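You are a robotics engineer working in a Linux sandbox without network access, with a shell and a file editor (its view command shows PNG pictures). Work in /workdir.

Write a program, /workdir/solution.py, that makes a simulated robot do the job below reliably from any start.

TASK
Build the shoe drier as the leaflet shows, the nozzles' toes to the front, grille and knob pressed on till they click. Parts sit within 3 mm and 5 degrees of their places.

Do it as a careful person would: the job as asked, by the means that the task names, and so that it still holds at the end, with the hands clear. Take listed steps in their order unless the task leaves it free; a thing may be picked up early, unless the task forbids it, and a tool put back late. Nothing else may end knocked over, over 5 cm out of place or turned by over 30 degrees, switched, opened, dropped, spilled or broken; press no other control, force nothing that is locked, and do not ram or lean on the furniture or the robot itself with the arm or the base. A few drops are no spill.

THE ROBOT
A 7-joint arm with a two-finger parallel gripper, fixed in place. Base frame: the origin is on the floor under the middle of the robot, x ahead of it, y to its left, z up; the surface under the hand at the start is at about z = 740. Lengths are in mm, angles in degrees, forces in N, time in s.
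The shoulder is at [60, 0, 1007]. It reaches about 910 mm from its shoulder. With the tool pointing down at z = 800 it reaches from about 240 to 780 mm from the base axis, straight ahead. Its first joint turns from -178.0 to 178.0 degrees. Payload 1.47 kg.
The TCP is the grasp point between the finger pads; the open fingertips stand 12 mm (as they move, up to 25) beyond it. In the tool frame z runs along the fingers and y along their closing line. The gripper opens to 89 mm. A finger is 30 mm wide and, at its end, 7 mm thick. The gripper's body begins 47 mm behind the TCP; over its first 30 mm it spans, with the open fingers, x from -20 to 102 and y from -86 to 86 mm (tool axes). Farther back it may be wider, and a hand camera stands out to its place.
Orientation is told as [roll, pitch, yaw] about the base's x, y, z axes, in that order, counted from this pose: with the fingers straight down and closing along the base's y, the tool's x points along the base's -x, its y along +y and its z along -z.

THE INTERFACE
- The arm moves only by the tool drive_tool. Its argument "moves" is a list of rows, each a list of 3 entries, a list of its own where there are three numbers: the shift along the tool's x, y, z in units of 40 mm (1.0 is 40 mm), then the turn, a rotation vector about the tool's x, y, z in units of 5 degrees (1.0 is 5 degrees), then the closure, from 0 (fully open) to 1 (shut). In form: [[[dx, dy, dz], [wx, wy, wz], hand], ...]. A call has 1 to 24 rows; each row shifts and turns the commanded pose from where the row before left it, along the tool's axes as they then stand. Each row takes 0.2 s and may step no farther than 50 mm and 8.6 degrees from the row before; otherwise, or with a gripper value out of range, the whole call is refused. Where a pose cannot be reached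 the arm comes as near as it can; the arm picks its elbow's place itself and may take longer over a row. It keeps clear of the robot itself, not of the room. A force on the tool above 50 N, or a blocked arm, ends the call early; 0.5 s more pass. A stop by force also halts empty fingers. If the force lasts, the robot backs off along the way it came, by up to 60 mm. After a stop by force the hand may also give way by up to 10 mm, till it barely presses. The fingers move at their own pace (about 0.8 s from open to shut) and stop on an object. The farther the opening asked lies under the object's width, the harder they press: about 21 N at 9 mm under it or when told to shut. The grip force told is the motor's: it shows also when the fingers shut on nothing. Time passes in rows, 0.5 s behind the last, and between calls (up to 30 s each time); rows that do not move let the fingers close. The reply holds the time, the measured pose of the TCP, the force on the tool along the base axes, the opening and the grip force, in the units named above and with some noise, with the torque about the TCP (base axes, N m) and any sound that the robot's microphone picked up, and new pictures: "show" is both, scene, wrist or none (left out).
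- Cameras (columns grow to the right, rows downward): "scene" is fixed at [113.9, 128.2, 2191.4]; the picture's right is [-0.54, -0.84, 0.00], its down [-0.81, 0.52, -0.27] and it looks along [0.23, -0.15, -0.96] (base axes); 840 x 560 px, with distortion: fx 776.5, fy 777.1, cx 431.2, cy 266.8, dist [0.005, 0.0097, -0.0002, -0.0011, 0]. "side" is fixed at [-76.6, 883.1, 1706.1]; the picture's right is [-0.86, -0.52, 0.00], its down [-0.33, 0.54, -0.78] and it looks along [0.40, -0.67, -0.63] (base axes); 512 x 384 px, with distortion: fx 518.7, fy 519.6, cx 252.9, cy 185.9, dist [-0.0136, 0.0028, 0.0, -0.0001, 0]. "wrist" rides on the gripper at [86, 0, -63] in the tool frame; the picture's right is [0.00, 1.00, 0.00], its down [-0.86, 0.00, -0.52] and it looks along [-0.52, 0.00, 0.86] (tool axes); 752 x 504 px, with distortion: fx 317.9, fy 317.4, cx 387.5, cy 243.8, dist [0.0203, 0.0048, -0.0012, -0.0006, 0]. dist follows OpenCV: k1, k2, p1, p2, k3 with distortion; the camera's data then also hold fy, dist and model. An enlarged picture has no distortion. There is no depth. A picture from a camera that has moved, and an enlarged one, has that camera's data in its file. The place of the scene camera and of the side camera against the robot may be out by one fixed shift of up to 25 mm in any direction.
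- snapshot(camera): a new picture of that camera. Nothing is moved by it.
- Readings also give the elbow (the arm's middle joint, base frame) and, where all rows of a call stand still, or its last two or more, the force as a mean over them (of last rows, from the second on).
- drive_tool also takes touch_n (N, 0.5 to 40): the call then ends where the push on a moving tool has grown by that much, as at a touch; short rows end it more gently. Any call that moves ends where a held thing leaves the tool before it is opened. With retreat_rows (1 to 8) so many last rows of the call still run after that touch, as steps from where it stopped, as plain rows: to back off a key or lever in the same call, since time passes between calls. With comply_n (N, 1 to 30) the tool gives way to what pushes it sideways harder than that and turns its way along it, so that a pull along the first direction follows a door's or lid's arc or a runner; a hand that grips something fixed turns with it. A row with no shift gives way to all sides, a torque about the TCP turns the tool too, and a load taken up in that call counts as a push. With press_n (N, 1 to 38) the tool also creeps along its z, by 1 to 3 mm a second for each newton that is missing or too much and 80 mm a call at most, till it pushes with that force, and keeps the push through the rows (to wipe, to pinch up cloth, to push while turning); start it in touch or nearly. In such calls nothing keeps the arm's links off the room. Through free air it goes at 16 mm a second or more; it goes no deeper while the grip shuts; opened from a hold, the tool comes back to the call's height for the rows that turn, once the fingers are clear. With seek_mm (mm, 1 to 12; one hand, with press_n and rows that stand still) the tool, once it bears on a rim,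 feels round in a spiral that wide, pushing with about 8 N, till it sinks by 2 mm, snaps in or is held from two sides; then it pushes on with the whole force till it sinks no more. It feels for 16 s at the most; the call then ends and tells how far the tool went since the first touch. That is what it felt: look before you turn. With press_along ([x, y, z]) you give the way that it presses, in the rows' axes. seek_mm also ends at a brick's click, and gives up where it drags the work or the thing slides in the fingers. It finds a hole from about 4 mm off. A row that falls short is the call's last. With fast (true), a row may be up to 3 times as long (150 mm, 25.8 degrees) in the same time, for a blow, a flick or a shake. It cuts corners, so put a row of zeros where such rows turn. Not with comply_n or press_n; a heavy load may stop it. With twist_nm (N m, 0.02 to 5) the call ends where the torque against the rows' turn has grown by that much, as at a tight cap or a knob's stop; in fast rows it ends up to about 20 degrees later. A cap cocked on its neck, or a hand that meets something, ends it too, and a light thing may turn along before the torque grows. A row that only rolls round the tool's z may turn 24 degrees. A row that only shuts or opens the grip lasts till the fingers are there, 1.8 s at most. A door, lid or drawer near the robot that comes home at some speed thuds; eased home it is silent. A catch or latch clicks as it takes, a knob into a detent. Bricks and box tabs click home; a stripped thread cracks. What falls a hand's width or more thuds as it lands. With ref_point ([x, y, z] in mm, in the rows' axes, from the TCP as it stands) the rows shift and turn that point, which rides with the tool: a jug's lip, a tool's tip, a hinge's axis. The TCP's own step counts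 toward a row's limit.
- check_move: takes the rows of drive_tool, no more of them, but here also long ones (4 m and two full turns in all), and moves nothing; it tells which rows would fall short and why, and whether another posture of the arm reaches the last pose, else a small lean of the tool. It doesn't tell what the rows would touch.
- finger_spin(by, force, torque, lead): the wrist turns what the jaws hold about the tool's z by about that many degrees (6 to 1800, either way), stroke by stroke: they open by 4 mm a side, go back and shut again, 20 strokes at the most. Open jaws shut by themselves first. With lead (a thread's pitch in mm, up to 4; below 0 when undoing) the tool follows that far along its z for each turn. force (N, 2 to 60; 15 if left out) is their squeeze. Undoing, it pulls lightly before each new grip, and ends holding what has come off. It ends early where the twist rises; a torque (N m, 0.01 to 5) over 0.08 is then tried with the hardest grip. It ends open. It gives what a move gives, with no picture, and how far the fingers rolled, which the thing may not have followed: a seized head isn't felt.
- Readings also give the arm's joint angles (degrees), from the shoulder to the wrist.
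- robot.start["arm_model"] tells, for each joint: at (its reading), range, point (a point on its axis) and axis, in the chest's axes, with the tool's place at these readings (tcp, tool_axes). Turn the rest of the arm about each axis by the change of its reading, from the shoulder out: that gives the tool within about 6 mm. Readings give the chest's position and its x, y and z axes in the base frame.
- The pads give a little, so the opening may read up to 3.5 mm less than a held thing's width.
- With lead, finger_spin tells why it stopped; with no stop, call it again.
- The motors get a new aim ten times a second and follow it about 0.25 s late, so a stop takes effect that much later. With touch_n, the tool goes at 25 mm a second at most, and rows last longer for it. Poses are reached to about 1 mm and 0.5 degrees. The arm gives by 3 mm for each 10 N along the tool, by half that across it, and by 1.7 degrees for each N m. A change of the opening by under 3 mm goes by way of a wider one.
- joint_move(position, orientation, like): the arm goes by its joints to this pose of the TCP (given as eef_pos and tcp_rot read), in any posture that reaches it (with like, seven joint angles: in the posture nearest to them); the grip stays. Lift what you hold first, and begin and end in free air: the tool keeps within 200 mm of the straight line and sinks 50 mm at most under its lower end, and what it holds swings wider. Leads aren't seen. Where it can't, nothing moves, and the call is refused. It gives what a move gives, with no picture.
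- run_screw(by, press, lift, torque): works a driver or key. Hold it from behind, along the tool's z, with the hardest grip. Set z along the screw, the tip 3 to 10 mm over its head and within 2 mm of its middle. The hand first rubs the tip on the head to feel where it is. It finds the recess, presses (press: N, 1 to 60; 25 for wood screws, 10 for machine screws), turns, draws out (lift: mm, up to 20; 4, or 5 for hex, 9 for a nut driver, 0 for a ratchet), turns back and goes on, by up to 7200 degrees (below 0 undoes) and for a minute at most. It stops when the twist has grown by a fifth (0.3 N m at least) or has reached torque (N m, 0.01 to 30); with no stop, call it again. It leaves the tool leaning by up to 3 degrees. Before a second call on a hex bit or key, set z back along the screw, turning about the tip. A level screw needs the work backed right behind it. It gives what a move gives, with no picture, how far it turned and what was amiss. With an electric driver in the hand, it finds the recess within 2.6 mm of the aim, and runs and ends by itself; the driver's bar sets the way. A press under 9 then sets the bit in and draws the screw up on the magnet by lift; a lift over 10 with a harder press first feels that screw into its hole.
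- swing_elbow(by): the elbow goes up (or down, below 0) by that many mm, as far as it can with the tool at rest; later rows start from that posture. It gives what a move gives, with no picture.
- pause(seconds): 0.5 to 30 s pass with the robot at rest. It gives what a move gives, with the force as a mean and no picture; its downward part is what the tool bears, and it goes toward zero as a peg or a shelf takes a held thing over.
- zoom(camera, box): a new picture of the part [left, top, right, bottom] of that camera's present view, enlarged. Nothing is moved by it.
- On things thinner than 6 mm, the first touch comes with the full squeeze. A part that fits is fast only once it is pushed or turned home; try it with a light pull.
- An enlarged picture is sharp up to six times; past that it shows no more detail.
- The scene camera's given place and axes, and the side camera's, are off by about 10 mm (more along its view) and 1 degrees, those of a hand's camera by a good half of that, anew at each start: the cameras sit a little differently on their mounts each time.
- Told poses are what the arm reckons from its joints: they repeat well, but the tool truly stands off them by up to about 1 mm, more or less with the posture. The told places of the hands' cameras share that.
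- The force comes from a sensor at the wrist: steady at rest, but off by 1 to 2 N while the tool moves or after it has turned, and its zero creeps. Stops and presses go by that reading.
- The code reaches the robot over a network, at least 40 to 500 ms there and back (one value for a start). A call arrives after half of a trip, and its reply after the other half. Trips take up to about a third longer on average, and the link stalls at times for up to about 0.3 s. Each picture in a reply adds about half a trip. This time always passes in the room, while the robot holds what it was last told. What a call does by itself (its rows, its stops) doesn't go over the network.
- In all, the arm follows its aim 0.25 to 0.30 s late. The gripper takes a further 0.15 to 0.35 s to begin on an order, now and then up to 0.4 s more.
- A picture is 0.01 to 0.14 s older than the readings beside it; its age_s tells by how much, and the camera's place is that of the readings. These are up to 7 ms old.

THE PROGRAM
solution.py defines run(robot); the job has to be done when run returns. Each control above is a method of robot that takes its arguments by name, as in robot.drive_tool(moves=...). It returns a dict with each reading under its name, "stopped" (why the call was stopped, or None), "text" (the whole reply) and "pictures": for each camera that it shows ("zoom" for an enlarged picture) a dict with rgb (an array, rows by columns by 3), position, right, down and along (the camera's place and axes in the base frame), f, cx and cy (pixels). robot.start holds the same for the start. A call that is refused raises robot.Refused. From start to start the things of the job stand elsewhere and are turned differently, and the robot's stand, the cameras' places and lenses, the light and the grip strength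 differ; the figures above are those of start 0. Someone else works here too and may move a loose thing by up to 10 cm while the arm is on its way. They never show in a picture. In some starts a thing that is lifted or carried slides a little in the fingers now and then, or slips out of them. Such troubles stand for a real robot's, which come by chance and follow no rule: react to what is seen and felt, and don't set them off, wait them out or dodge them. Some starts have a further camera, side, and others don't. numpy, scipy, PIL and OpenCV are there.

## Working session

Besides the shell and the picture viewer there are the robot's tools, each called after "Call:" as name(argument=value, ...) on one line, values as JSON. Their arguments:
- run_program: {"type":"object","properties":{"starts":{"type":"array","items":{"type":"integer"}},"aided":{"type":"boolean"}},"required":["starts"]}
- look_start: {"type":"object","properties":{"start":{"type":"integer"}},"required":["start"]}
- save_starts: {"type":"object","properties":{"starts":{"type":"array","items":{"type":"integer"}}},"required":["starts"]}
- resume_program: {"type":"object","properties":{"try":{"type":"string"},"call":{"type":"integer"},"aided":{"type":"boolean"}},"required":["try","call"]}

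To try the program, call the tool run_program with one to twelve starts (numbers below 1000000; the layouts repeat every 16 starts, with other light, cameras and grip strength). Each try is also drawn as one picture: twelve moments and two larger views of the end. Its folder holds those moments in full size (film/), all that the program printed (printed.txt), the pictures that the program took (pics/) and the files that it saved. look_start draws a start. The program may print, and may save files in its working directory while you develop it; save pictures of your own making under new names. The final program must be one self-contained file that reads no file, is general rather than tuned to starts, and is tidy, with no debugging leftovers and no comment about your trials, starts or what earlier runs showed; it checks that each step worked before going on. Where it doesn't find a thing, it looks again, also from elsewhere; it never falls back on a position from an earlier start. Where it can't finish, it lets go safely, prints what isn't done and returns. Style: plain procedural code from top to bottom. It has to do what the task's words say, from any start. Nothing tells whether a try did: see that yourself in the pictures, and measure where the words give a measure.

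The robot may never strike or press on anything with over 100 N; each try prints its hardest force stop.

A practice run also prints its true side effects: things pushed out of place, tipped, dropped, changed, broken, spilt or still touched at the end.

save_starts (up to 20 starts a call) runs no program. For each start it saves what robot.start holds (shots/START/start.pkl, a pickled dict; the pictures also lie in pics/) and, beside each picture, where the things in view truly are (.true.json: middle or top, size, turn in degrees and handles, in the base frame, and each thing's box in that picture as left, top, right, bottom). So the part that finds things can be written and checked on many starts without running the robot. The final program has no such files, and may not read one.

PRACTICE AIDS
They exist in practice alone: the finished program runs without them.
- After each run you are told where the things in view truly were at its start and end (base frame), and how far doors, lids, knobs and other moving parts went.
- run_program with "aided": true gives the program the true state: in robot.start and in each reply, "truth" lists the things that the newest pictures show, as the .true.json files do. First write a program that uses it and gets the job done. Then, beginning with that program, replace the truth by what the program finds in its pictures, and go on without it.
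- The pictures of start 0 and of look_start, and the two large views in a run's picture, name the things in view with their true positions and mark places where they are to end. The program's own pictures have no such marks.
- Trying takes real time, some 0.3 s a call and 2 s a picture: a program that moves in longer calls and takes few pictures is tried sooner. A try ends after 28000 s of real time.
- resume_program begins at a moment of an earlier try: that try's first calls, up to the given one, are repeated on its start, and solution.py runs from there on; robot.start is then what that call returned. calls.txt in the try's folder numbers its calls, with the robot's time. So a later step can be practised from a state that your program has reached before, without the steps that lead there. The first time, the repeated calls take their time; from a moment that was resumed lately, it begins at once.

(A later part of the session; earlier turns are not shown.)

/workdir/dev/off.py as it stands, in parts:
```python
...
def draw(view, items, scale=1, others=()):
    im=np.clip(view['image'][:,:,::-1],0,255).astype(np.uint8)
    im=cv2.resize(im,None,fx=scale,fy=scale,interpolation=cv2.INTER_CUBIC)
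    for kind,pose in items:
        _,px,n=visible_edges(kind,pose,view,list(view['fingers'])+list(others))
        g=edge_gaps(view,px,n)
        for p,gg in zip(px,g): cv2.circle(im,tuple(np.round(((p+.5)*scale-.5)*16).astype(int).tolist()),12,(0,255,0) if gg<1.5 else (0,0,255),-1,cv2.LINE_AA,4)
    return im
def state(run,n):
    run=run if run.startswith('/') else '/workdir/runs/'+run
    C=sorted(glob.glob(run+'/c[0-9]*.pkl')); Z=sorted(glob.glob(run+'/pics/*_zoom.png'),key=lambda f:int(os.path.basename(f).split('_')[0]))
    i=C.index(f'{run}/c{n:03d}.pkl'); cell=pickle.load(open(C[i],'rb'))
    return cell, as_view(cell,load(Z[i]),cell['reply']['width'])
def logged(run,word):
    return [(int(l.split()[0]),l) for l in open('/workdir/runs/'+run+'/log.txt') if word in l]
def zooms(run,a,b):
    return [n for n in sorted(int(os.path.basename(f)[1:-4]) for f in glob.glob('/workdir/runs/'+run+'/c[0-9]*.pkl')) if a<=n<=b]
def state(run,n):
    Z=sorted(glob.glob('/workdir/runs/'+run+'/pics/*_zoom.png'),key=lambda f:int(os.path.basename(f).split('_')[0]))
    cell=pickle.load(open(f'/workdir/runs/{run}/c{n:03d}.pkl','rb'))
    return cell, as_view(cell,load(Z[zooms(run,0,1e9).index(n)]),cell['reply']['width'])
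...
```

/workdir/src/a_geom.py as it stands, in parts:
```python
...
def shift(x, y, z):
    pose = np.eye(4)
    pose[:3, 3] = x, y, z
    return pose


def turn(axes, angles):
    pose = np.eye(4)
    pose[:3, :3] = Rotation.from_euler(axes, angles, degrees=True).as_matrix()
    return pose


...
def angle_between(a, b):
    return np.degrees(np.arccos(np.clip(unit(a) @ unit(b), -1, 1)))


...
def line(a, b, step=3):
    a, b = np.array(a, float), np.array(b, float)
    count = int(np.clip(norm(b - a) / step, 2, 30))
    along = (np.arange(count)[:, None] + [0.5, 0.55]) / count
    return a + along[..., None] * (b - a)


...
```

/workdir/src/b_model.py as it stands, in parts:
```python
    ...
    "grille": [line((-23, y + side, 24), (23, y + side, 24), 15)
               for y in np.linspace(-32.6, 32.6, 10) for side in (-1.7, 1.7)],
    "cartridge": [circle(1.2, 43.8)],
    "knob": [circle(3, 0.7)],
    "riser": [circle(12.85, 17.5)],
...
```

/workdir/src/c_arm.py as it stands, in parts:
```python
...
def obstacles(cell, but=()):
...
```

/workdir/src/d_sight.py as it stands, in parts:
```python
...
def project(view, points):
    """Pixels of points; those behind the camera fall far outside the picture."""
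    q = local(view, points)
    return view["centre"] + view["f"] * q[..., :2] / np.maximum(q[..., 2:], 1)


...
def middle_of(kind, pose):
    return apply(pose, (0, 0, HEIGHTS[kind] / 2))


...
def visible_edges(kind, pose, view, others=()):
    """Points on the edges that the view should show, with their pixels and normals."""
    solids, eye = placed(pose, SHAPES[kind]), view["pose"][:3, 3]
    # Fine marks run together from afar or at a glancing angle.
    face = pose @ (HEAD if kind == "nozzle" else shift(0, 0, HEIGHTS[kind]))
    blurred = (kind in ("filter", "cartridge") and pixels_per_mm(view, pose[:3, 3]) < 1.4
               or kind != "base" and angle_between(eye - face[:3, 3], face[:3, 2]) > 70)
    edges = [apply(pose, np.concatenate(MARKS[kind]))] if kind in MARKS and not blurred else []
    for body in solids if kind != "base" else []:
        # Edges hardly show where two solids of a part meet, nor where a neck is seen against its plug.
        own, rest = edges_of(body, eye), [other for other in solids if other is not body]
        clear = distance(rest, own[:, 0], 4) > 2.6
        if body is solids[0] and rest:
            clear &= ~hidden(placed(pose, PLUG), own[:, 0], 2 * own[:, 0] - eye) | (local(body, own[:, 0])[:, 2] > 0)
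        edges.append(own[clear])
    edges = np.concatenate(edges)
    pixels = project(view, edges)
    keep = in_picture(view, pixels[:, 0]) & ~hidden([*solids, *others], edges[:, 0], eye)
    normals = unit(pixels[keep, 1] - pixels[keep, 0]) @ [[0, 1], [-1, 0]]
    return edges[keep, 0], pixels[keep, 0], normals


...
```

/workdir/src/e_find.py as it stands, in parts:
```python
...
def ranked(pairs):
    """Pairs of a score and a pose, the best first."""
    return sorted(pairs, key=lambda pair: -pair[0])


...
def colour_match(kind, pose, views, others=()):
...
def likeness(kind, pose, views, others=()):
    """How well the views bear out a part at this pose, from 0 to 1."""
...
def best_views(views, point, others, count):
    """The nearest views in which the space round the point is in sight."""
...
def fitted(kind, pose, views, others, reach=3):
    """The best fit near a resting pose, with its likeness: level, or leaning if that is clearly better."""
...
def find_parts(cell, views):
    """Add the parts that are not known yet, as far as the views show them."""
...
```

```bash
cd /workdir; cat src/g_act*; cat dev/build.sh dev/tail.py
```

```text
# ---------------------------------------------------------------- keeping track of the parts

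def forget(cell, part):
    cell["parts"] = [other for other in cell["parts"] if other is not part]


def all_known(cell):
    return not any(missing(cell, kind) for kind in KIT)


def review(cell, views):
    """Forget the loose parts that the views should show and don't. True if all are still there."""
    count = len(cell["parts"])
    for part in cell["parts"]:
        kind, pose, others = part["kind"], part["pose"], obstacles(cell, [part])
        near = best_views(views, middle_of(kind, pose), others, 3)
        if part["place"] is None and edge_match(kind, pose, near, others)[1] > 45:
            if likeness(kind, pose, near, others) < 0.45 and fitted(kind, pose, near, others, 1.5)[0] < 0.42:
                trace("GONE", kind, pose[:3, 3], likeness(kind, pose, near, others), shot(near[0], [(kind, pose)], others))
                forget(cell, part)
    return len(cell["parts"]) == count


def survey(cell):
    """Look over the bench for the parts that are not known, from elsewhere if some don't show."""
    set_width(cell, FULL_WIDTH)
    views = []
    for aside, height in ((0, 380), (-100, 310), (100, 310)):
        views += bench_views(cell, aside, height)
        if not cell["parts"]:
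            find_leaflet(cell, views)
        review(cell, views)
        find_parts(cell, views)
        trace("SURVEY", len(views), {kind: missing(cell, kind) for kind in KIT if missing(cell, kind)})
        if all_known(cell):
            return


def look_round(cell, point):
    """Bring what is known up to date: round a point first, over the whole bench if need be."""
    set_width(cell, FULL_WIDTH)
    views = views_round(cell, point, 90, 330)
    review(cell, views)
    find_in_seat(cell, views)
    if not all_known(cell):
        find_parts(cell, views)
    trace("ROUND", len(views), {kind: missing(cell, kind) for kind in KIT if missing(cell, kind)})
    if not all_known(cell):
        survey(cell)


def unspun(kind, pose, like):
    """The pose of a round part, turned about its axis to be nearest to another."""
    return pose if kind in PERIODS else moved_to(swing(like[:3, 2], pose[:3, 2]) @ like, pose[:3, 3])


def twins(kind, pose):
    """The poses in which a part looks the same as in this one."""
    ends = [np.eye(4)] + [shift(0, 0, HEIGHTS[kind]) @ turn("x", 180)] * (kind in TWO_ENDED)
    return np.array([squared(kind, pose) @ end @ turn("z", yaw)
                     for end in ends for yaw in range(0, 360, PERIODS.get(kind, 15))])


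def offset(part, goal):
    """How far a part is from a goal, in mm and in degrees."""
    kind, pose = part["kind"], part["pose"]
    return (norm(middle_of(kind, pose) - middle_of(kind, goal)),
            min(norm(spin_of(inv(twin) @ unspun(kind, pose, twin))) for twin in twins(kind, goal)))


def see_part(cell, part, earlier=()):
    """Measure a part from where the hand is, helped by earlier views. If it isn't there, it is forgotten."""
    kind, pose, others = part["kind"], part["pose"], obstacles(cell, [part])
    view = take_view(cell, middle_of(kind, pose), 75)
    seen = fitted(kind, pose, [view, *earlier], others, 2)[1]
    seen = refine(kind, seen, [view], (1, 1, 0, 0, 0, 1), others=others)
    score = likeness(kind, seen, [view], others)
    trace("see", kind, score, seen[:3, 3] - pose[:3, 3], angle_between(seen[:3, 2], pose[:3, 2]), shot(view, [(kind, seen)]))
    part["pose"] = unspun(kind, seen, pose)
    if score < 0.5:
        forget(cell, part)
    return score >= 0.5


# ---------------------------------------------------------------- taking a part

def holding(cell):
    return -6 < cell["reply"]["width"] - cell["span"] < 4


def let_go(cell):
    set_width(cell, max(cell["span"], cell["reply"]["width"]) + MARGIN)
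    cell["held"] = None
    drive(cell, [backed(cell["tool"], LIFT)], step=15)


def pick(cell, way, views):
    """Look at the part from close by, take it and lift it. True if it is in the hand."""
    part, grasp, cell["span"] = way["part"], way["grasp"], way["width"]
    part["pose"], cell["width"] = squared(part["kind"], part["pose"]), min(cell["span"] + MARGIN, FULL_WIDTH)
    planned = part["pose"] @ grasp
    cell["failed"].append(planned)
    if not (travel(cell, backed(planned, LIFT)) and see_part(cell, part, views)):
        return False
    goal = part["pose"] @ grasp
    if close(goal, planned, 5, 8):
        free = postures(cell, [goal, backed(goal, LIFT)], WRIST_REACH + 6)[1].all()
    else:
        free = np.isfinite(efforts(cell, skyline(cell, [part]), goal[None], np.array([cell["span"]]))[0])
    if not free:
        trace("NO: the part is not as planned")
        return False
    drive(cell, [backed(goal, LIFT - 15)], step=15)
    if not drive(cell, [goal], step=5, touch_n=6) and norm((goal - cell["tool"])[:3, 3]) > 2:
        drive(cell, [backed(goal, LIFT)], step=15)
        return False
    set_width(cell, cell["span"] - 12)
    stand(cell, 2)
    miss = inv(cell["tool"]) @ goal
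    trace("closed", cell["reply"]["width"], cell["span"], miss[:3, 3], spin_of(miss), cell["reply"]["force"], cell["reply"]["gripper_force"])
    cell["held"] = part
    cell["grip"] = shift(miss[0, 3], 0, miss[2, 3]) @ turn("y", spin_of(miss)[1]) @ inv(grasp)
    if holding(cell) and drive(cell, [backed(cell["tool"], LIFT)], step=12) and holding(cell):
        cell["failed"].pop()
        return True
    let_go(cell)
    return False


def see_grip(cell):
    """Measure how the part sits between the pads. False if it doesn't show there."""
    kind, others, fits = cell["held"]["kind"], obstacles(cell), []
    view = take_view(cell, middle_of(kind, cell["tool"] @ cell["grip"]), 18 + norm(np.ptp(SKINS[kind], axis=0)) / 2)
    tool = cell["tool"]
    for slide, swivel in ((0.2, 0), (1.5, 0), (5, 0), (10, 0), (6, -20), (6, 20), (6, -45), (6, 45)):
        spread = slide, 0.6, slide, 0.5, 2 * slide, 0.5
        fit = search(kind, tool @ turn("y", swivel) @ cell["grip"], [view], spread, tool, others)
        fit = refine(kind, fit, [view], spread, tool, others, (4, 3, 2))
        fits.append((likeness(kind, fit, [view], others) - 0.025 * np.sqrt(slide) - 0.002 * abs(swivel), fit))
        if len(fits) > 2 and ranked(fits)[0][0] > (0.8 if slide == 5 else 0.55):
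            break
    score, fit = ranked(fits)[0]
    trace("grip", kind, [f[0] for f in fits], (inv(tool) @ fit)[:3, 3] - cell["grip"][:3, 3], spin_of(inv(tool) @ fit @ inv(cell["grip"])), shot(view, [(kind, fit)]))
    if score > 0.45:
        cell["grip"] = unspun(kind, inv(tool) @ fit, cell["grip"])
    return score > 0.45


# ---------------------------------------------------------------- leaving a part

# The opening with which the fingertips press on a part; they are shut for the others.
PRESS_WIDTHS = {"collar": 41, "air tube": 22, "riser": 22}


def see_seat(cell, place):
    """Where the seat is, as seen from the same place as the part that is to go there; or None."""
    view, held = take_view(cell), placed(cell["tool"] @ cell["grip"], SHAPES[cell["held"]["kind"]])
    seat, goal = SEATS[place], seat_pose(cell, place)
    if seat["kind"] in ("riser", "nozzle"):
        mouth = goal[:3, 3] + seat["depth"] * UP
        under = min((part for part in cell["parts"] if part["place"] is not None),
                    key=lambda part: norm(apply(part["pose"], HEIGHTS[part["kind"]] * UP) - mouth))
        kind, pose, others = under["kind"], seat_pose(cell, under["place"]), obstacles(cell, [under]) + held
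        # A tube has play; aiming between where it is and where it belongs keeps the stack straight.
        spread, weight = (1.5, 1.5, 0.3, 0.1, 0.1, 0), 0.6
    else:
        kind, pose, spread, weight = "base", cell["base"], (1.5, 1.5, 0.7, 0.15, 0.15, 0.4), 1
        others = held + [body for part in cell["parts"] if part is not cell["held"]
                         for body in placed(part["pose"], SHAPES[part["kind"]])]
    seen = refine(kind, search(kind, pose, [view], spread, others=others), [view], spread, others=others)
    share, count = edge_match(kind, seen, [view], others)
    trace("seat", kind, share, count, (seen @ inv(pose) @ goal - goal)[:3, 3], spin_of(seen @ inv(pose)), shot(view, [(kind, seen)], others))
    # The less of it is in sight, the less this one look counts against what was known before.
    weight *= np.clip((share * count - 45) / 45, 0, 1)
    return between(goal, seen @ inv(pose) @ goal, weight) if share > 0.4 or count < 70 else None


def best_tool(cell, goals):
    """The easiest tool pose that has the held part in one of the goal poses, or None."""
    maps, tools = skyline(cell, []), np.reshape(goals, (-1, 4, 4)) @ inv(cell["grip"])
    for allowance in (1, 3):
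        cost = efforts(cell, maps, shift(0, 0, allowance) @ tools, np.full(len(tools), cell["span"]))
        if np.isfinite(cost).any():
            return tools[(cost - close(cell["tool"], tools, 90, 20)).argmin()]
    return None


def carry(cell, goals, height):
    """Bring the held part over one of the goal poses, and give that pose; or None."""
    for _ in range(3):
        tool = best_tool(cell, goals)
        if tool is None:
            trace("NO TOOL")
            return None
        goal, over = tool @ cell["grip"], shift(0, 0, height) @ tool
        arrived = drive(cell, [over], step=15) if close(cell["tool"], over, 40, 25) else travel(cell, over)
        if not (arrived and holding(cell) and see_grip(cell)):
            return None
        if close(tool, goal @ inv(cell["grip"]), 4, 5):
            return goal
    return None


def lower(cell, goal, depth):
    """Lower the held part to the goal till it bears. Gives how far above the goal it stopped."""
    tool = goal @ inv(cell["grip"])
    if drive(cell, [shift(0, 0, depth + 12) @ tool, shift(0, 0, depth + 3) @ tool], step=5, touch_n=8):
        drive(cell, [shift(0, 0, -3.5) @ tool], step=1.6, touch_n=6)
    trace("lowered", (cell["tool"] - tool)[:3, 3], cell["reply"]["force"], bool(cell["reply"]["stopped"]))
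    return height_over(cell, goal)


def height_over(cell, goal):
    return (cell["tool"] @ cell["grip"] - goal)[2, 3]


def put_down(cell, stations):
    """Leave the held part on the mat in one of these poses. True if it is seen to rest there."""
    part = cell["held"]
    goal = carry(cell, [twins(part["kind"], pose) for pose in stations], 35)
    if goal is None or lower(cell, goal, 3) > 6 or not holding(cell):
        return False
    part["pose"] = goal
    let_go(cell)
    return see_part(cell, part)


def press_home(cell, part, force):
    """Press on the top of a part, from the pose over it in which the hand is."""
    kind, start = part["kind"], cell["tool"]
    set_width(cell, PRESS_WIDTHS.get(kind, 0))
    tips = apply(start, skin(finger_solids(cell["width"]), 5))
    top = apply(part["pose"], (-17, 0, 58)) if kind == "nozzle" else middle_of(kind, part["pose"]) + HEIGHTS[kind] / 2 * UP
    tool = shift(*(top - tips[tips[:, 2] < tips[:, 2].min() + 3].mean(0))) @ start
    if drive(cell, [shift(0, 0, 6) @ tool], step=5, touch_n=6):
        drive(cell, [shift(0, 0, -12) @ tool], step=1.2, touch_n=force)
    trace("pressed", (cell["tool"] - tool)[:3, 3], cell["reply"]["force"], bool(cell["reply"]["stopped"]))
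    drive(cell, [shift(0, 0, 10) @ tool, start], step=8)
    set_width(cell, cell["span"] + MARGIN)


def insert(cell, place):
    """Guide the held part into its seat. Gives the seat's pose if the part went all the way in."""
    kind, depth = SEATS[place]["kind"], SEATS[place]["depth"]
    expected = seat_pose(cell, place)
    for attempt in range(3):
        goal = carry(cell, twins(kind, expected), depth + 35)
        seen = None if goal is None else see_seat(cell, place)
        if seen is None:
            return None
        goal, cell["clicked"] = seen @ inv(expected) @ goal, False
        if lower(cell, goal, depth) > 4 and attempt and holding(cell):
            stand(cell, 8, press_n=8, seek_mm=3, press_along=(-cell["tool"][2, :3]).tolist())
            trace("sought", height_over(cell, goal))
        if not holding(cell):
            return None
        if height_over(cell, goal) < (6 if kind in CLICKING else 3) or cell["clicked"]:
            return seen
        drive(cell, [shift(0, 0, depth + 35 - height_over(cell, goal)) @ cell["tool"]], step=8)
    return None


def fit_on(cell, place):
    """Put the held part on the drier. True if it is seen to sit there, and has clicked if it should."""
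    part, goal = cell["held"], insert(cell, place)
    if goal is None:
        return False
    part["pose"] = goal
    let_go(cell)
    for force in (8, 14, 22, None):
        if not see_part(cell, part):
            return False
        gap, angle = offset(part, goal)
        trace("LEFT", place, gap, angle)
        if gap < 3 and angle < 4 and (cell["clicked"] or part["kind"] not in CLICKING):
            part.update(place=place, pose=goal)
            return True
        if gap > 10 or angle > 20 or not force:
            return False
        press_home(cell, part, force)
        part["pose"] = goal


def free_hand(cell):
    """Set down whatever the hand still holds, and forget where that part was."""
    part = cell["held"]
    if part and holding(cell):
        drive(cell, [shift(0, 0, 15) @ cell["tool"]], step=10)
        for stance in ("standing", "lying"):
            if cell["held"] and holding(cell):
                put_down(cell, way_stations(cell, part, stance))
    if cell["held"] and holding(cell):
        # How it sits in the fingers is not known, so the mat is found by touch.
        for spot in free_spots(cell, part):
            tool = moved_to(turn("z", heading(spot) + 180) @ POINTING_DOWN, spot + 20 * UP)
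            if travel(cell, shift(0, 0, 110) @ tool):
                drive(cell, [tool], step=4, touch_n=4)
                break
    if cell["held"]:
        let_go(cell)
        forget(cell, part)


# ---------------------------------------------------------------- the job

def advance(cell, place, looked_round):
    """Make one move toward filling a seat. True if the move came off."""
    kind, goal = SEATS[place]["kind"], seat_pose(cell, place)
    loose = [part for part in cell["parts"] if part["kind"] == kind and part["place"] is None]
    way = best_plan(cell, loose, goal)
    if way is None:
        trace("NO PLAN", place)
        for part in loose:
            forget(cell, part)
        look_round(cell, (loose[0]["pose"] if loose else goal)[:3, 3])
        return False
    part = way["part"]
    trace("PLAN", place, part["kind"], part["pose"][:3, 3], way["cost"], angle_between(way["grasp"][:3, 2], -UP), way["width"], len(way["stations"]))
    middle, cell["width"] = middle_of(part["kind"], part["pose"]), FULL_WIDTH
    views = look(cell, middle, middle + 320 * UP)
    done = (looked_round or review(cell, views)) and pick(cell, way, views) and see_grip(cell)
    if done:
        done = put_down(cell, way["stations"]) if way["stations"] else fit_on(cell, place)
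    if not done:
        trace("FAILED")
        free_hand(cell)
        look_round(cell, np.append(cell["tool"][:2, 3], cell["base"][2, 3]))
    return done


def inspect(cell):
    """Look at the drier from three sides for parts that have left it, and for nozzles that sit awry."""
    set_width(cell, FULL_WIDTH)
    views = views_round(cell, apply(cell["base"], (0, 0, 110)), 170, 300, 190)
    for part in cell["parts"]:
        kind, others = part["kind"], obstacles(cell, [part])
        if part["place"] is None:
            continue
        goal = seat_pose(cell, part["place"])
        if edge_match(kind, goal, views, others)[1] > 45:
            score, part["pose"] = fitted(kind, goal, views, others, 1.5)
            gap, angle = offset(part, goal)
            trace("INSPECT", part["place"], kind, spin_of(inv(goal) @ part["pose"]), score, gap, angle)
            if score < 0.3:
                forget(cell, part)
            elif kind == "nozzle" and (gap > 3 or angle > 4.5):
                part["place"] = None
    trace("views", [shot(view, [(part["kind"], part["pose"]) for part in cell["parts"]], obstacles(cell)) for view in views])


def build(cell):
    """Fill the seats in the leaflet's order, for as long as that gets on."""
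    moves, failures = np.zeros((2, len(SEATS)))
    survey(cell)
    done = True
    while empty_seats(cell):
        place = empty_seats(cell)[0]
        if moves[place] > 14 or failures[place] > 7:
            return
        moves[place] += 1
        done = advance(cell, place, looked_round=not done)
        failures[place] += not done
        if not empty_seats(cell) or not done and failures[place] == 3:
            inspect(cell)


def run(robot):
    cell = new_cell(robot)
    if not any(find_base(cell) and calibrate(cell) for _ in range(2)):
        print("Not done: the drier's base was not found, so nothing is built.")
        return
    try:
        build(cell)
    except robot.Refused as refusal:
        print("The robot refused a move:", refusal)
        free_hand(cell)
    drive(cell, [raised(cell, cell["tool"], cell["base"][2, 3] + 330)[0]])
    left = [SEATS[place]["kind"] for place in empty_seats(cell)]
    print("Not done, still to be fitted: " + ", ".join(left) if left else "The shoe drier is built.")
#!/bin/sh
cd /workdir && cat src/[a-x]_*.py dev/tail.py > solution.py && python3 -c "import solution"


# ---- development aids
import pickle as _pickle, time as _time
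np.set_printoptions(precision=2, suppress=True, linewidth=200)
_S = {"n": 0, "calls": 0, "t": 0}
def _fmt(a):
    if isinstance(a, (float, np.floating)): return f"{a:.2f}"
    if isinstance(a, (list, tuple)): return "[" + " ".join(_fmt(x) for x in a) + "]"
    return str(a)
def trace(*a):
    s = f"{_S['calls']:3d} {_S['t']:6.1f} " + " ".join(_fmt(x) for x in a)
    open("log.txt", "a").write(s + "\n")
def shot(view, items, others=()):
    im = np.clip(view['image'][:, :, ::-1], 0, 255).astype(np.uint8).copy()
    for kind, pose in items:
        _, px, n = visible_edges(kind, pose, view, list(view['fingers']) + list(others))
        for p, g in zip(px, edge_gaps(view, px, n)):
            cv2.circle(im, tuple(np.round(p * 16).astype(int).tolist()), 16, (0, 255, 0) if g < 1.6 else (0, 0, 255), -1, cv2.LINE_AA, 4)
    _S["n"] += 1
    name = f"s{_S['n']:03d}.jpg"; cv2.imwrite(name, im)
    return name
class _Spy:
    def __init__(self, robot): self._r = robot; self.start = robot.start; self.Refused = robot.Refused
    def __getattr__(self, name):
        f = getattr(self._r, name)
        def call(**k):
            r = f(**k); _S["calls"] += 1; _S["t"] = r.get("time", _S["t"])
            o = {a: b for a, b in k.items() if a != "moves"}
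            open("replies.txt", "a").write(f"--- {_S['calls']} {name} rows={len(k.get('moves', []))} {o}\n{r['text']}\n")
            if r.get("stopped") and "as much as was asked" not in r["stopped"]: trace("STOPPED", r["stopped"])
            extra = [l for l in r["text"].splitlines() if "sound" in l.lower() or "heard" in l.lower()]
            if extra: trace("SOUND", extra)
            if name == "zoom" and "cell" in _S:
                _pickle.dump({a: b for a, b in _S["cell"].items() if a != "robot"}, open(f"c{_S['calls']:03d}.pkl", "wb"))
            return r
        return call
_run, _new_cell = run, new_cell
def new_cell(robot):
    _S["cell"] = _new_cell(robot); return _S["cell"]
def run(robot):
    _run(_Spy(robot)); trace("END cpu", _time.process_time())
```

```bash
cd /workdir; cat dev/t37.py; echo ------; cat dev/x3.py; echo -----; cat dev/resume.py; echo -----; cat dev/off.py; echo ----; cat dev/sum.sh dev/lg.sh; ls runs | tail -20
```

```text
from off import *
def marks_share(kind,pose,view,others):
    flip=shift(0,0,HEIGHTS[kind])@turn('x',180); marks=np.concatenate(MARKS[kind]); eye=view['pose'][:3,3]
    i=int(np.argmin([norm(apply(p,marks[:,0].mean(0))-eye) for p in (pose,pose@flip)])); p=(pose,pose@flip)[i]
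    score,seen=fitted(kind,p,[view],others,2)
    px=project(view,apply(seen,marks)); n=unit(px[:,1]-px[:,0])@[[0,1],[-1,0]]
    g=edge_gaps(view,px[:,0],n)/pixels_per_mm(view,seen[:3,3]); vis=~hidden(view['fingers']+others,apply(seen,marks[:,0]),eye)
    a=angle_between(eye-apply(seen,marks[:,0].mean(0)),seen[:3,2]); a=min(a,180-a)
    return 'plain' if i else 'MARKED',round(a),round(score,2),vis.mean().round(1),[float((g[vis]<s).mean().round(2)) if vis.any() else -1 for s in(.5,.8,1.2)]
for run in sys.argv[1:]:
    for n,l in logged(run,' see '):
        kind=l.split()[3]
        if kind not in('filter','grille','knob','cartridge') or float(l.split()[4])<.5: continue
        cell,v=state(run,n); part=min([p for p in cell['parts'] if p['kind']==kind],key=lambda p:norm((p['pose']-cell['tool'])[:3,3]))
        print(run,n,kind,*marks_share(kind,part['pose'],v,obstacles(cell,[part])))
        if run[:3] in('021','022') and (n+12 in dict(logged(run,' views ')) or n+13 in dict(logged(run,' views '))):
            for m in zooms(run,n+1,n+13):
                c,v=state(run,m); p=min([p for p in c['parts'] if p['kind']==kind],key=lambda p:norm((p['pose']-part['pose'])[:3,3]))
                print(run,m,kind,*marks_share(kind,p['pose'],v,obstacles(c,[p])),'round')
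------

def _run(robot):
    cell = new_cell(robot)
    if not (find_base(cell) and calibrate(cell)):
        return
    survey(cell)
    done = []
    for kind, tilt in (("cartridge", 90), ("cartridge", 180), ("knob", 180), ("filter", 180), ("grille", 180)):
        part = [p for p in cell["parts"] if p["kind"] == kind and not any(p is d for d in done)][0]
        done.append(part)
        for it in range(4):
            pose = turn("x", tilt) @ shift(0, 0, -HEIGHTS[kind] / 2)
            pose = shift(0, 0, -apply(pose, SKINS[kind])[:, 2].min()) @ pose
            goals = [shift(*free_spots(cell, part)[0]) @ turn("z", yaw) @ pose for yaw in (0, 90, 270)]
            for stops in (0, 1, 3):
                way, goal = min(((plan(cell, part, g, stops), g) for g in goals), key=lambda w: w[0]["cost"])
                if np.isfinite(way["cost"]): break
            trace("FLIP", kind, way["cost"], len(way["stations"]))
            if not np.isfinite(way["cost"]): break
            if not (pick(cell, way, []) and see_grip(cell) and put_down(cell, way["stations"] or [goal])):
                trace("FLIP FAILED"); free_hand(cell); look_round(cell, np.append(cell["tool"][:2, 3], 750)); break
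            trace("views", [shot(v, []) for v in views_round(cell, middle_of(kind, part["pose"]), 110, 200, 50)])
            if not way["stations"]: break
    trace("FLIPPED", [(p["kind"], p["pose"][:3, 3], p["pose"][:3, 2]) for p in done])
    cell["parts"] = []
    take_view(cell)
    survey(cell)
    take_view(cell)
-----
# python dev/resume.py RUN call [python statement to fix up cell]
import sys, base64, json, glob, os
run,n=sys.argv[1],int(sys.argv[2]); os.system('sh /workdir/dev/build.sh')
b=base64.b64encode(open(f'/workdir/runs/{run}/c{n:03d}.pkl','rb').read()).decode()
j=json.load(open(sorted(glob.glob(f'/workdir/runs/{run}/pics/*_wrist.json'))[0]))
open('/workdir/solution.py','a').write(f'''
import base64
def run(robot):
    spy = _Spy(robot); spy.start = {{"pictures": {{"wrist": {{"rgb": np.zeros((504, 752, 3)), "f": {j.get("f",j.get("fx"))}, "cx": {j["cx"]}, "cy": {j["cy"]}}}}}}}
    cell = _S["cell"] = _pickle.loads(base64.b64decode("{b}")); cell["robot"] = spy
    {sys.argv[3] if len(sys.argv)>3 else "pass"}
    global survey
    _survey = survey
    def survey(cell):
        global survey
        survey = _survey
    stand(cell); build(cell); print(empty_seats(cell))
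''')
-----
from util import *
import time, os
for f in sorted(glob.glob('/workdir/src/[a-x]_*.py')): exec(compile(open(f).read(),f,'exec'))
SURVEYS={int(d.split('start')[1])%16:d for d in sorted(glob.glob('/workdir/runs/00[67]_start*'))}
def survey_data(s):
    d=SURVEYS[s]; cell=pickle.load(open(d+'/cell.pkl','rb'))
    views=[as_view(cell,load(f),89) for f in sorted(glob.glob(d+'/pics/*_zoom.png'))[-10:]]
    return cell,views
NAMES={'drip collar':'collar','air tube':'air tube','riser tube':'riser','nozzle':'nozzle','charcoal cartridge':'cartridge'}
def draw(view, items, scale=1, others=()):
    im=np.clip(view['image'][:,:,::-1],0,255).astype(np.uint8)
    im=cv2.resize(im,None,fx=scale,fy=scale,interpolation=cv2.INTER_CUBIC)
    for kind,pose in items:
        _,px,n=visible_edges(kind,pose,view,list(view['fingers'])+list(others))
        g=edge_gaps(view,px,n)
        for p,gg in zip(px,g): cv2.circle(im,tuple(np.round(((p+.5)*scale-.5)*16).astype(int).tolist()),12,(0,255,0) if gg<1.5 else (0,0,255),-1,cv2.LINE_AA,4)
    return im
def state(run,n):
    run=run if run.startswith('/') else '/workdir/runs/'+run
    C=sorted(glob.glob(run+'/c[0-9]*.pkl')); Z=sorted(glob.glob(run+'/pics/*_zoom.png'),key=lambda f:int(os.path.basename(f).split('_')[0]))
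    i=C.index(f'{run}/c{n:03d}.pkl'); cell=pickle.load(open(C[i],'rb'))
    return cell, as_view(cell,load(Z[i]),cell['reply']['width'])
def logged(run,word):
    return [(int(l.split()[0]),l) for l in open('/workdir/runs/'+run+'/log.txt') if word in l]
def zooms(run,a,b):
    return [n for n in sorted(int(os.path.basename(f)[1:-4]) for f in glob.glob('/workdir/runs/'+run+'/c[0-9]*.pkl')) if a<=n<=b]
def state(run,n):
    Z=sorted(glob.glob('/workdir/runs/'+run+'/pics/*_zoom.png'),key=lambda f:int(os.path.basename(f).split('_')[0]))
    cell=pickle.load(open(f'/workdir/runs/{run}/c{n:03d}.pkl','rb'))
    return cell, as_view(cell,load(Z[zooms(run,0,1e9).index(n)]),cell['reply']['width'])
def trace(*a): print(*[round(x,2) if isinstance(x,float) else x for x in a])
def shot(*a): return ''
----
#!/bin/sh
for d in /workdir/runs/$1*; do echo "== $(basename $d): $(head -c 300 $d/printed.txt | tr '\n' ' ')"; grep -E "FAILED|GONE|NO |STOPPED|ROUND|SURVEY.*'|sought|pressed|pop|thud|crack|END" $d/log.txt | cut -c1-${2:-130} | head -${3:-24}; done
#!/bin/sh
awk -v a=$2 -v b=$3 '$1>=a && $1<=b' /workdir/runs/$1/log.txt | grep -v "fit .* False False \[\|fit .* False True \[" | cut -c1-${4:-175}
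018_start42
018_start43
018_start44
018_start45
018_start46
018_start50
019_start49
019_start51
019_start52
019_start54
019_start55
019_start56
019_start58
019_start59
019_start62
019_start63
019_start64
019_start66
020_start63
021_start25
```

```bash
cd /workdir; sh dev/lg.sh 021_start25 385 440 170 | head -80
```

```text
386  724.8 views [s068.jpg s069.jpg s070.jpg]
386  724.8 FLIPPED [[cartridge [485.45 381.66 766.94] [-0.01 -1.    0.05]] [cartridge [521.4  186.24 750.28] [ 0. -0.  1.]] [knob [ 470.52 -280.54  771.87] [ 0.01  0.   -
429  776.0 fit knob standing 0.59 False [ 472.41 -278.91  758.88] [-0. -0.  1.]
429  776.0 fit cartridge standing 0.68 False [521.14 186.29 772.13] [0. 0. 1.]
429  776.0 fit riser standing 0.76 False [ 518.63 -408.28  782.78] [ 0. -0.  1.]
429  776.0 fit riser standing 0.72 False [ 587.73 -213.24  782.78] [-0.  0.  1.]
429  776.0 fit collar standing 0.91 False [377.58 272.94 758.28] [0. 0. 1.]
429  776.0 fit collar standing 0.88 False [498.44 261.09 758.28] [0. 0. 1.]
429  776.0 fit collar standing 0.88 False [378.37 360.7  758.28] [0. 0. 1.]
429  776.0 fit collar standing 0.66 False [673.87 265.03 759.79] [0.02 0.01 1.  ]
429  776.0 fit filter standing 0.65 False [ 390.79 -127.91  759.08] [-0.  0.  1.]
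429  776.0 fit air tube standing 0.74 False [409.44 428.38 782.78] [ 0. -0.  1.]
429  776.0 fit air tube standing 0.71 False [619.43 388.81 792.78] [ 0. -0.  1.]
429  776.0 fit air tube standing 0.67 False [631.3  190.01 792.78] [ 0. -0.  1.]
429  776.0 fit air tube standing 0.24 False [ 416.6  -336.58  792.78] [-0.  0.  1.]
429  776.0 fit air tube standing 0.23 False [ 506.66 -226.02  792.78] [-0. -0.  1.]
429  776.0 fit air tube standing 0.22 False [592.26   8.62 837.78] [-0.  0.  1.]
429  776.0 fit air tube standing 0.19 False [ 414.08 -221.38  792.78] [ 0. -0.  1.]
429  776.0 fit grille standing 0.48 True [393.85 172.15 757.97] [ 0.04 -0.01  1.  ]
429  776.0 fit grille standing 0.38 False [394.57 192.1  762.28] [0. 0. 1.]
429  776.0 fit nozzle standing 0.83 False [ 412.73 -334.25  783.89] [-0.  0.  1.]
429  776.0 fit nozzle standing 0.81 False [ 527.82 -334.58  783.89] [ 0. -0.  1.]
429  776.0 fit nozzle standing 0.69 False [ 526.84 -225.81  783.89] [-0.  0.  1.]
429  776.0 fit nozzle standing 0.68 False [ 410.91 -224.98  783.89] [0. 0. 1.]
429  776.0 fit nozzle standing 0.39 True [ 387.54 -330.95  783.89] [0. 0. 1.]
429  776.0 fit nozzle standing 0.38 False [ 386.26 -226.35  782.96] [-0.14 -0.03  0.99]
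429  776.0 fit nozzle standing 0.31 False [387.92 166.89 780.25] [0.32 0.19 0.93]
429  776.0 fit nozzle standing 0.22 False [400.15 166.49 783.89] [-0.  0.  1.]
429  776.0 fit knob lying 0.59 False [ 472.41 -278.91  758.88] [-0. -0.  1.]
429  776.0 fit knob lying 0.50 False [ 472.61 -278.96  761.28] [-0.   -0.01 -1.  ]
429  776.0 fit cartridge lying 0.68 True [521.14 186.29 772.13] [0. 0. 1.]
429  776.0 fit cartridge lying 0.61 False [484.93 359.78 760.43] [0. 1. 0.]
429  776.0 fit collar lying 0.91 True [377.58 272.94 758.28] [0. 0. 1.]
429  776.0 fit collar lying 0.88 True [498.44 261.09 758.28] [0. 0. 1.]
429  776.0 fit collar lying 0.88 True [378.37 360.7  758.28] [0. 0. 1.]
429  776.0 fit collar lying 0.66 False [673.87 265.03 759.79] [0.02 0.01 1.  ]
429  776.0 fit filter lying 0.65 False [ 390.79 -127.91  759.08] [-0.  0.  1.]
429  776.0 fit filter lying 0.60 True [ 390.69 -127.82  759.08] [-0. -0. -1.]
429  776.0 fit filter lying 0.53 False [316.19 345.08 764.08] [-0.95 -0.28  0.15]
429  776.0 fit filter lying 0.43 False [313.27 300.32 756.74] [-0.98 -0.02  0.2 ]
429  776.0 fit filter lying 0.33 False [317.96 384.68 759.88] [-1. -0.  0.]
429  776.0 fit filter lying 0.30 False [684.59 -38.42 759.88] [-1. -0. -0.]
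429  776.0 fit air tube lying 0.74 True [409.44 428.38 782.78] [ 0. -0.  1.]
429  776.0 fit air tube lying 0.71 True [619.43 388.81 792.78] [ 0. -0.  1.]
429  776.0 fit air tube lying 0.67 False [631.3  190.01 792.78] [ 0. -0.  1.]
429  776.0 fit air tube lying 0.59 False [639.73 227.76 768.28] [0. 1. 0.]
429  776.0 fit air tube lying 0.56 False [375.74 153.18 768.25] [-0.26  0.95 -0.17]
429  776.0 fit air tube lying 0.54 False [376.85 188.8  772.96] [-0.11  0.98 -0.17]
429  776.0 fit air tube lying 0.31 False [412.52 154.94 766.79] [-0.1   0.99 -0.05]
429  776.0 fit air tube lying 0.28 False [586.85 -16.13 813.28] [0. 1. 0.]
429  776.0 fit air tube lying 0.24 True [ 416.6  -336.58  792.78] [-0.  0.  1.]
429  776.0 fit air tube lying 0.23 True [ 506.66 -226.02  792.78] [-0. -0.  1.]
429  776.0 fit air tube lying 0.22 False [592.26   8.62 837.78] [-0.  0.  1.]
429  776.0 fit air tube lying 0.19 False [ 414.08 -221.38  792.78] [ 0. -0.  1.]
429  776.0 fit air tube lying 0.14 False [593.62  69.48 813.28] [-0.  1.  0.]
429  776.0 fit grille lying 0.58 False [658.13  22.69 776.11] [-0.98  0.01  0.2 ]
429  776.0 fit grille lying 0.48 True [393.85 172.15 757.97] [ 0.04 -0.01  1.  ]
429  776.0 fit grille lying 0.44 False [394.77 172.99 760.12] [ 0.03 -0.04 -1.  ]
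429  776.0 fit grille lying 0.40 False [653.24 -23.02 774.85] [-0.99 -0.02  0.12]
429  776.0 fit grille lying 0.38 False [394.57 192.1  762.28] [0. 0. 1.]
429  776.0 fit grille lying 0.31 False [398.74 190.11 781.7 ] [0.04 0.98 0.19]
429  776.0 fit grille lying 0.30 False [383.44 180.39 759.75] [-0.06  0.03 -1.  ]
429  776.0 fit nozzle lying 0.83 True [ 412.73 -334.25  783.89] [-0.  0.  1.]
429  776.0 fit nozzle lying 0.81 True [ 527.82 -334.58  783.89] [ 0. -0.  1.]
429  776.0 fit nozzle lying 0.69 True [ 526.84 -225.81  783.89] [-0.  0.  1.]
429  776.0 fit nozzle lying 0.68 False [ 410.91 -224.98  783.89] [0. 0. 1.]
429  776.0 fit nozzle lying 0.39 True [ 387.54 -330.95  783.89] [0. 0. 1.]
429  776.0 fit nozzle lying 0.38 True [ 386.26 -226.35  782.96] [-0.14 -0.03  0.99]
429  776.0 fit nozzle lying 0.31 False [387.92 166.89 780.25] [0.32 0.19 0.93]
429  776.0 fit nozzle lying 0.26 False [397.95 158.84 768.19] [ 0.18  0.98 -0.04]
429  776.0 fit nozzle lying 0.24 False [389.81 193.44 772.29] [ 0.31 -0.94  0.14]
429  776.0 fit nozzle lying 0.22 False [400.15 166.49 783.89] [-0.  0.  1.]
429  776.0 fit nozzle lying 0.16 True [ 405.42 -223.6   763.87] [ 0.44  0.34 -0.83]
429  776.0 stray knob [ 471.07 -278.07  766.62] 0 3
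429  776.0 fit knob leaning 0.59 False [ 472.41 -278.91  758.88] [-0. -0.  1.]
429  776.0 fit knob leaning 0.54 True [ 471.38 -277.56  763.6 ] [-0.    0.42  0.91]
429  776.0 fit knob leaning 0.53 True [ 471.33 -277.03  763.6 ] [-0.    0.42  0.91]
429  776.0 fit knob leaning 0.50 True [ 472.61 -278.96  761.28] [-0.   -0.01 -1.  ]
429  776.0 fit knob leaning 0.49 True [ 472.59 -278.49  760.98] [ 0.01 -0.06 -1.  ]
429  776.0 fit knob leaning 0.47 True [ 471.76 -279.25  760.07] [ 0.07 -0.04 -1.  ]
```

```bash
cd /workdir/dev; cat > t38.py <<'E'
from off import *
run='021_start25'
ns=zooms(run,388,429); print(ns)
S=[state(run,n) for n in ns[:11]]
cell=S[-1][0]; views=[v for c,v in S]
mid=np.array([394.77,172.99,762.])
near=best_views(views,mid,[],4)
ims=[]
best=ranked(fitted('grille',shift(*mid)@turn('z',y)@turn('x',180)@shift(0,0,-12),near,obstacles(cell)) for y in range(0,180,15))
print([round(b[0],2) for b in best]); pose=best[0][1]; print(pose)
for v in near:
    c=project(v,mid).astype(int); im=draw(v,[('grille',pose)],3)
    im=cv2.copyMakeBorder(im,200,200,200,200,0)
    ims.append(im[c[1]*3:c[1]*3+400,c[0]*3:c[0]*3+400])
    print(colour_match('grille',pose,[v]))
cv2.imwrite('o1.png',np.hstack(ims))
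E
OMP_NUM_THREADS=1 python t38.py
```

```text
[393, 397, 401, 405, 409, 413, 417, 421, 425, 429]
[np.float64(0.47), np.float64(0.47), np.float64(0.47), np.float64(0.47), np.float64(0.47), np.float64(0.33), np.float64(0.32), np.float64(0.31), np.float64(0.3), np.float64(0.15), np.float64(0.15), np.float64(0.14)]
[[  1.    -0.     0.   396.54]
 [ -0.    -1.     0.   174.36]
 [  0.    -0.    -1.   774.  ]
 [  0.     0.     0.     1.  ]]
0.9733333333333334
0.9377777777777778
0.9288888888888889
0.9911111111111112
```

View /workdir/dev/o1.png

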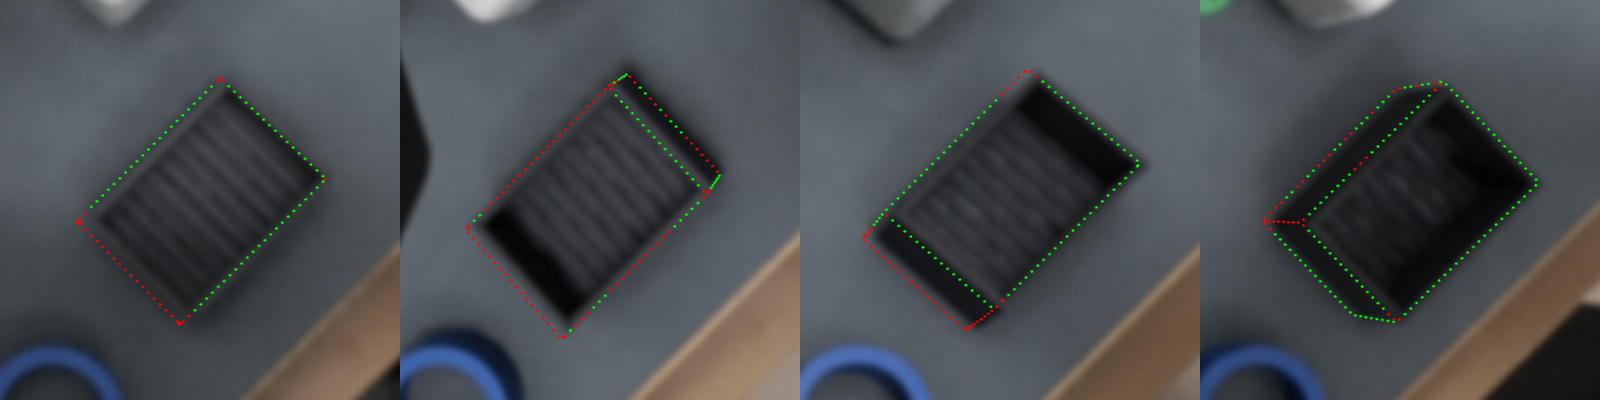

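```bash
cd /workdir && python - <<'E'
import re
def sub(f,a,b):
    s=open(f).read(); assert s.count(a)==1,(f,a,s.count(a)); open(f,'w').write(s.replace(a,b))
sub('src/b_model.py','''               for y in np.linspace(-32.6, 32.6, 10) for side in (-1.7, 1.7)],
''','''               for y in np.linspace(-32.6, 32.6, 10) for side in (-1.7, 1.7)]
    + [side * line((24, 35, 0), corner) for corner in ((-24, 35, 0), (24, -35, 0)) for side in (-1, 1)],
''')
sub('src/d_sight.py','''angle_between(eye - face[:3, 3], face[:3, 2]) > 70)''','''70 < angle_between(eye - face[:3, 3], face[:3, 2]) < 110)''')
E
cd dev; cat >> t38.py <<'E'
for p in (shift(658.13,22.69,776.11),):
    pass
cell['parts']=[]
import io,contextlib
buf=io.StringIO()
with contextlib.redirect_stdout(buf): find_parts(cell,views)
print('\n'.join(l for l in buf.getvalue().splitlines() if 'grille' in l or 'knob' in l and 'lean' not in l))
for p in cell['parts']:
    near=best_views(views,middle_of(p['kind'],p['pose']),[],4)
    print(p['kind'],middle_of(p['kind'],p['pose']).round(),p['pose'][:3,2].round(2),round(colour_match(p['kind'],p['pose'],near,obstacles(cell,[p])),2),round(likeness(p['kind'],p['pose'],near,obstacles(cell,[p])),2))
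E
OMP_NUM_THREADS=1 python t38.py
```

```text
[393, 397, 401, 405, 409, 413, 417, 421, 425, 429]
[np.float64(0.5), np.float64(0.48), np.float64(0.48), np.float64(0.48), np.float64(0.48), np.float64(0.38), np.float64(0.31), np.float64(0.27), np.float64(0.24), np.float64(0.23), np.float64(0.12), np.float64(-0.01)]
[[ -1.    -0.02   0.   394.59]
 [ -0.02   1.     0.   171.84]
 [ -0.     0.    -1.   774.  ]
 [  0.     0.     0.     1.  ]]
0.9644444444444444
0.9066666666666666
0.9422222222222222
0.96
fit knob standing 0.59 False [ 472.41 -278.91  758.88] [-0. -0.  1.]
fit grille standing 0.48 True [393.85 172.15 757.97] [ 0.04 -0.01  1.  ]
fit grille standing 0.38 False [394.57 192.1  762.28] [0. 0. 1.]
fit knob lying 0.59 False [ 472.41 -278.91  758.88] [-0. -0.  1.]
fit knob lying 0.51 False [ 472.49 -278.63  758.88] [-0.  0. -1.]
fit grille lying 0.57 False [658.11  25.54 776.24] [-0.97  0.15  0.2 ]
fit grille lying 0.5 False [394.09 171.76 762.28] [-0. -0. -1.]
fit grille lying 0.48 True [393.85 172.15 757.97] [ 0.04 -0.01  1.  ]
fit grille lying 0.4 False [653.29 -20.14 774.41] [-0.99 -0.01  0.12]
fit grille lying 0.38 False [394.57 192.1  762.28] [0. 0. 1.]
fit grille lying 0.37 False [397.99 161.28 783.76] [-0.08  0.97  0.25]
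fit grille lying 0.28 False [397.68 189.03 788.38] [-0.  1.  0.]
stray knob [ 471.07 -278.07  766.62] 0 3
stray grille [395.85 183.39 775.97] 505 3
stray grille [ 523.27 -364.07  772.56] 437 3
stray grille [ 580.54 -236.83  769.41] 370 3
stray grille [ 512.75 -250.99  770.8 ] 322 3
fit grille leaning 0.57 False [658.11  25.54 776.24] [-0.97  0.15  0.2 ]
fit grille leaning 0.5 False [394.09 171.76 762.28] [-0. -0. -1.]
fit grille leaning 0.48 False [396.61 175.94 777.25] [0.   0.42 0.91]
fit grille leaning 0.48 True [393.85 172.15 757.97] [ 0.04 -0.01  1.  ]
fit grille leaning 0.44 False [395.71 171.42 765.55] [-0.    0.09 -1.  ]
fit grille leaning 0.4 True [653.29 -20.14 774.41] [-0.99 -0.01  0.12]
fit grille leaning 0.38 False [396.18 170.06 779.72] [-0.    0.5  -0.87]
fit grille leaning 0.38 False [394.57 192.1  762.28] [0. 0. 1.]
fit grille leaning 0.37 False [397.19 175.59 782.12] [ 0.1  -0.49 -0.87]
fit grille leaning 0.37 False [397.99 161.28 783.76] [-0.08  0.97  0.25]
fit grille leaning 0.28 False [397.68 189.03 788.38] [-0.  1.  0.]
cartridge [521. 186. 772.] [-0. -0.  1.] 0.84 0.68
riser [ 519. -408.  783.] [-0.  0.  1.] 0.81 0.76
riser [ 588. -213.  783.] [ 0. -0.  1.] 0.67 0.72
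collar [378. 273. 758.] [-0. -0.  1.] 0.94 0.91
collar [498. 261. 758.] [-0. -0.  1.] 0.95 0.88
collar [378. 361. 758.] [ 0. -0.  1.] 0.94 0.88
air tube [409. 428. 783.] [-0.  0.  1.] 0.89 0.74
air tube [619. 389. 793.] [-0.  0.  1.] 0.93 0.71
nozzle [ 413. -334.  784.] [-0.  0.  1.] 0.81 0.83
nozzle [ 528. -335.  784.] [ 0. -0.  1.] 0.79 0.81
nozzle [ 527. -226.  784.] [-0.  0.  1.] 0.82 0.69
cartridge [485. 360. 760.] [0.01 1.   0.  ] 0.95 0.61
collar [674. 265. 760.] [-0.02 -0.01  1.  ] 0.76 0.8
filter [ 391. -128.  759.] [ 0. -0.  1.] 0.94 0.65
air tube [631. 190. 793.] [-0. -0.  1.] 0.98 0.68
nozzle [ 411. -225.  784.] [0. 0. 1.] 0.81 0.68
knob [ 472. -279.  759.] [0. 0. 1.] 0.66 0.59
air tube [640. 228. 768.] [ 0.97 -0.24  0.  ] 0.87 0.64
grille [658.  26. 776.] [ 0.98 -0.01  0.2 ] 0.24 0.63
```

View /workdir/dev/o1.png

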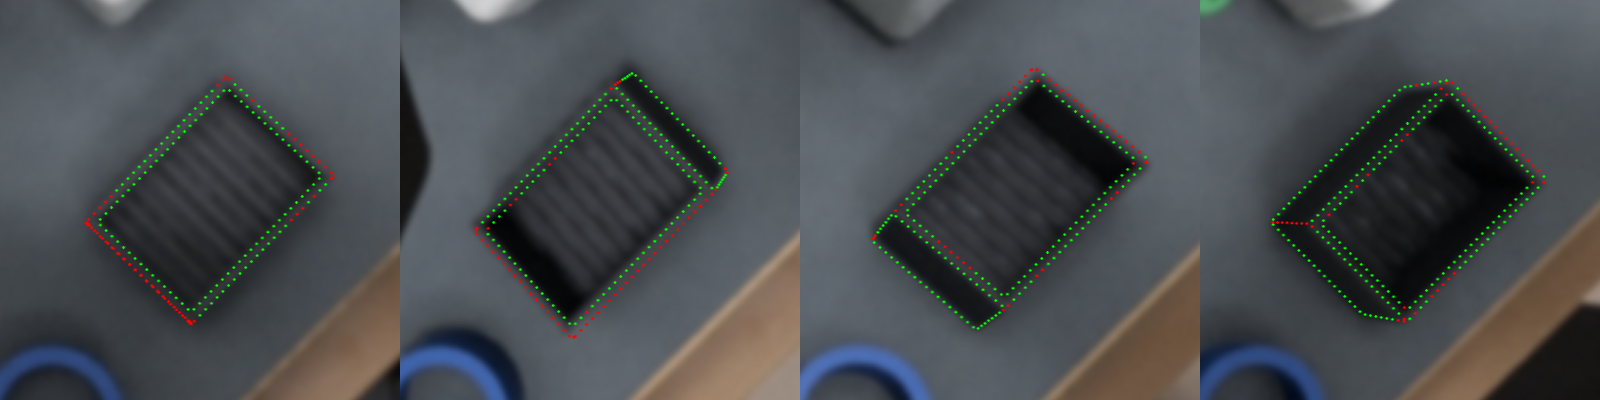

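```bash
cd /workdir/dev; cat > t39.py <<'E'
from off import *
for d in sorted(glob.glob('/workdir/runs/01[89]_*')):
    run=os.path.basename(d); L=logged(run,' views ')
    if not L: continue
    n=L[-1][0]; S=[state(run,m) for m in zooms(run,0,n)[-3:]]; cell=S[-1][0]; views=[v for c,v in S]
    p=[p for p in cell['parts'] if p['kind']=='grille'][0]; o=obstacles(cell,[p])
    print(run,round(colour_match('grille',p['pose'],views,o),2),[round(colour_match('grille',p['pose'],[v],o),2) for v in views])
E
OMP_NUM_THREADS=1 python t39.py
```

```text
018_start28 0.56 [np.float64(0.67), np.float64(0.66), np.float64(0.36)]Traceback (most recent call last):
  File "/workdir/dev/t39.py", line 6, in <module>
    p=[p for p in cell['parts'] if p['kind']=='grille'][0]; o=obstacles(cell,[p])
      ~~~~~~~~~~~~~~~~~~~~~~~~~~~~~~~~~~~~~~~~~~~~~~~~~^^^
IndexError: list index out of range
```

```bash
cd /workdir/dev; sed -i "s/L=logged(run,' views ')/L=[x for x in logged(run,' views ') if x[1].split()[2]=='views']/" t39.py; sed -i "s/^    p=\[p for p in cell\['parts'\] if p\['kind'\]=='grille'\]\[0\]/    if missing(cell,'grille'): print(run,'none',n,len(cell['parts'])); continue\n&/" t39.py; OMP_NUM_THREADS=1 python t39.py | sed 's/np.float64//g'
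```

```text
018_start28 0.56 [(0.67), (0.66), (0.36)]
018_start33 none 1027 18
018_start36 0.73 [(0.61), (0.88), (0.7)]
018_start37 0.59 [(0.57), (0.65), (0.53)]
018_start38 0.56 [(0.54), (0.7), (0.48)]
018_start39 0.57 [(0.56), (0.84), (0.32)]
018_start42 0.84 [(0.74), (0.95), (0.82)]
018_start43 0.58 [(0.62), (0.64), (0.48)]
018_start44 0.61 [(0.73), (0.61), (0.49)]
018_start45 0.57 [(0.64), (0.69), (0.41)]
018_start46 0.45 [(0.35), (0.73), (0.27)]
018_start50 0.23 [(0.28), (0.19), (0.23)]
019_start49 0.27 [(0.24), (0.24), (0.32)]
019_start51 0.34 [(0.4), (0.31), (0.3)]
019_start52 0.62 [(0.63), (0.85), (0.34)]
019_start54 0.66 [(0.69), (0.76), (0.53)]
019_start55 0.67 [(0.72), (0.88), (0.45)]
019_start56 0.46 [(0.49), (0.47), (0.42)]
019_start58 0.43 [(0.25), (0.79), (0.26)]
019_start59 0.4 [(0.36), (0.55), (0.3)]
019_start62 0.71 [(0.74), (0.85), (0.5)]
019_start63 0.47 [(0.31), (0.81), (0.35)]
019_start64 0.47 [(0.4), (0.79), (0.22)]
019_start66 0.58 [(0.56), (0.9), (0.34)]
```

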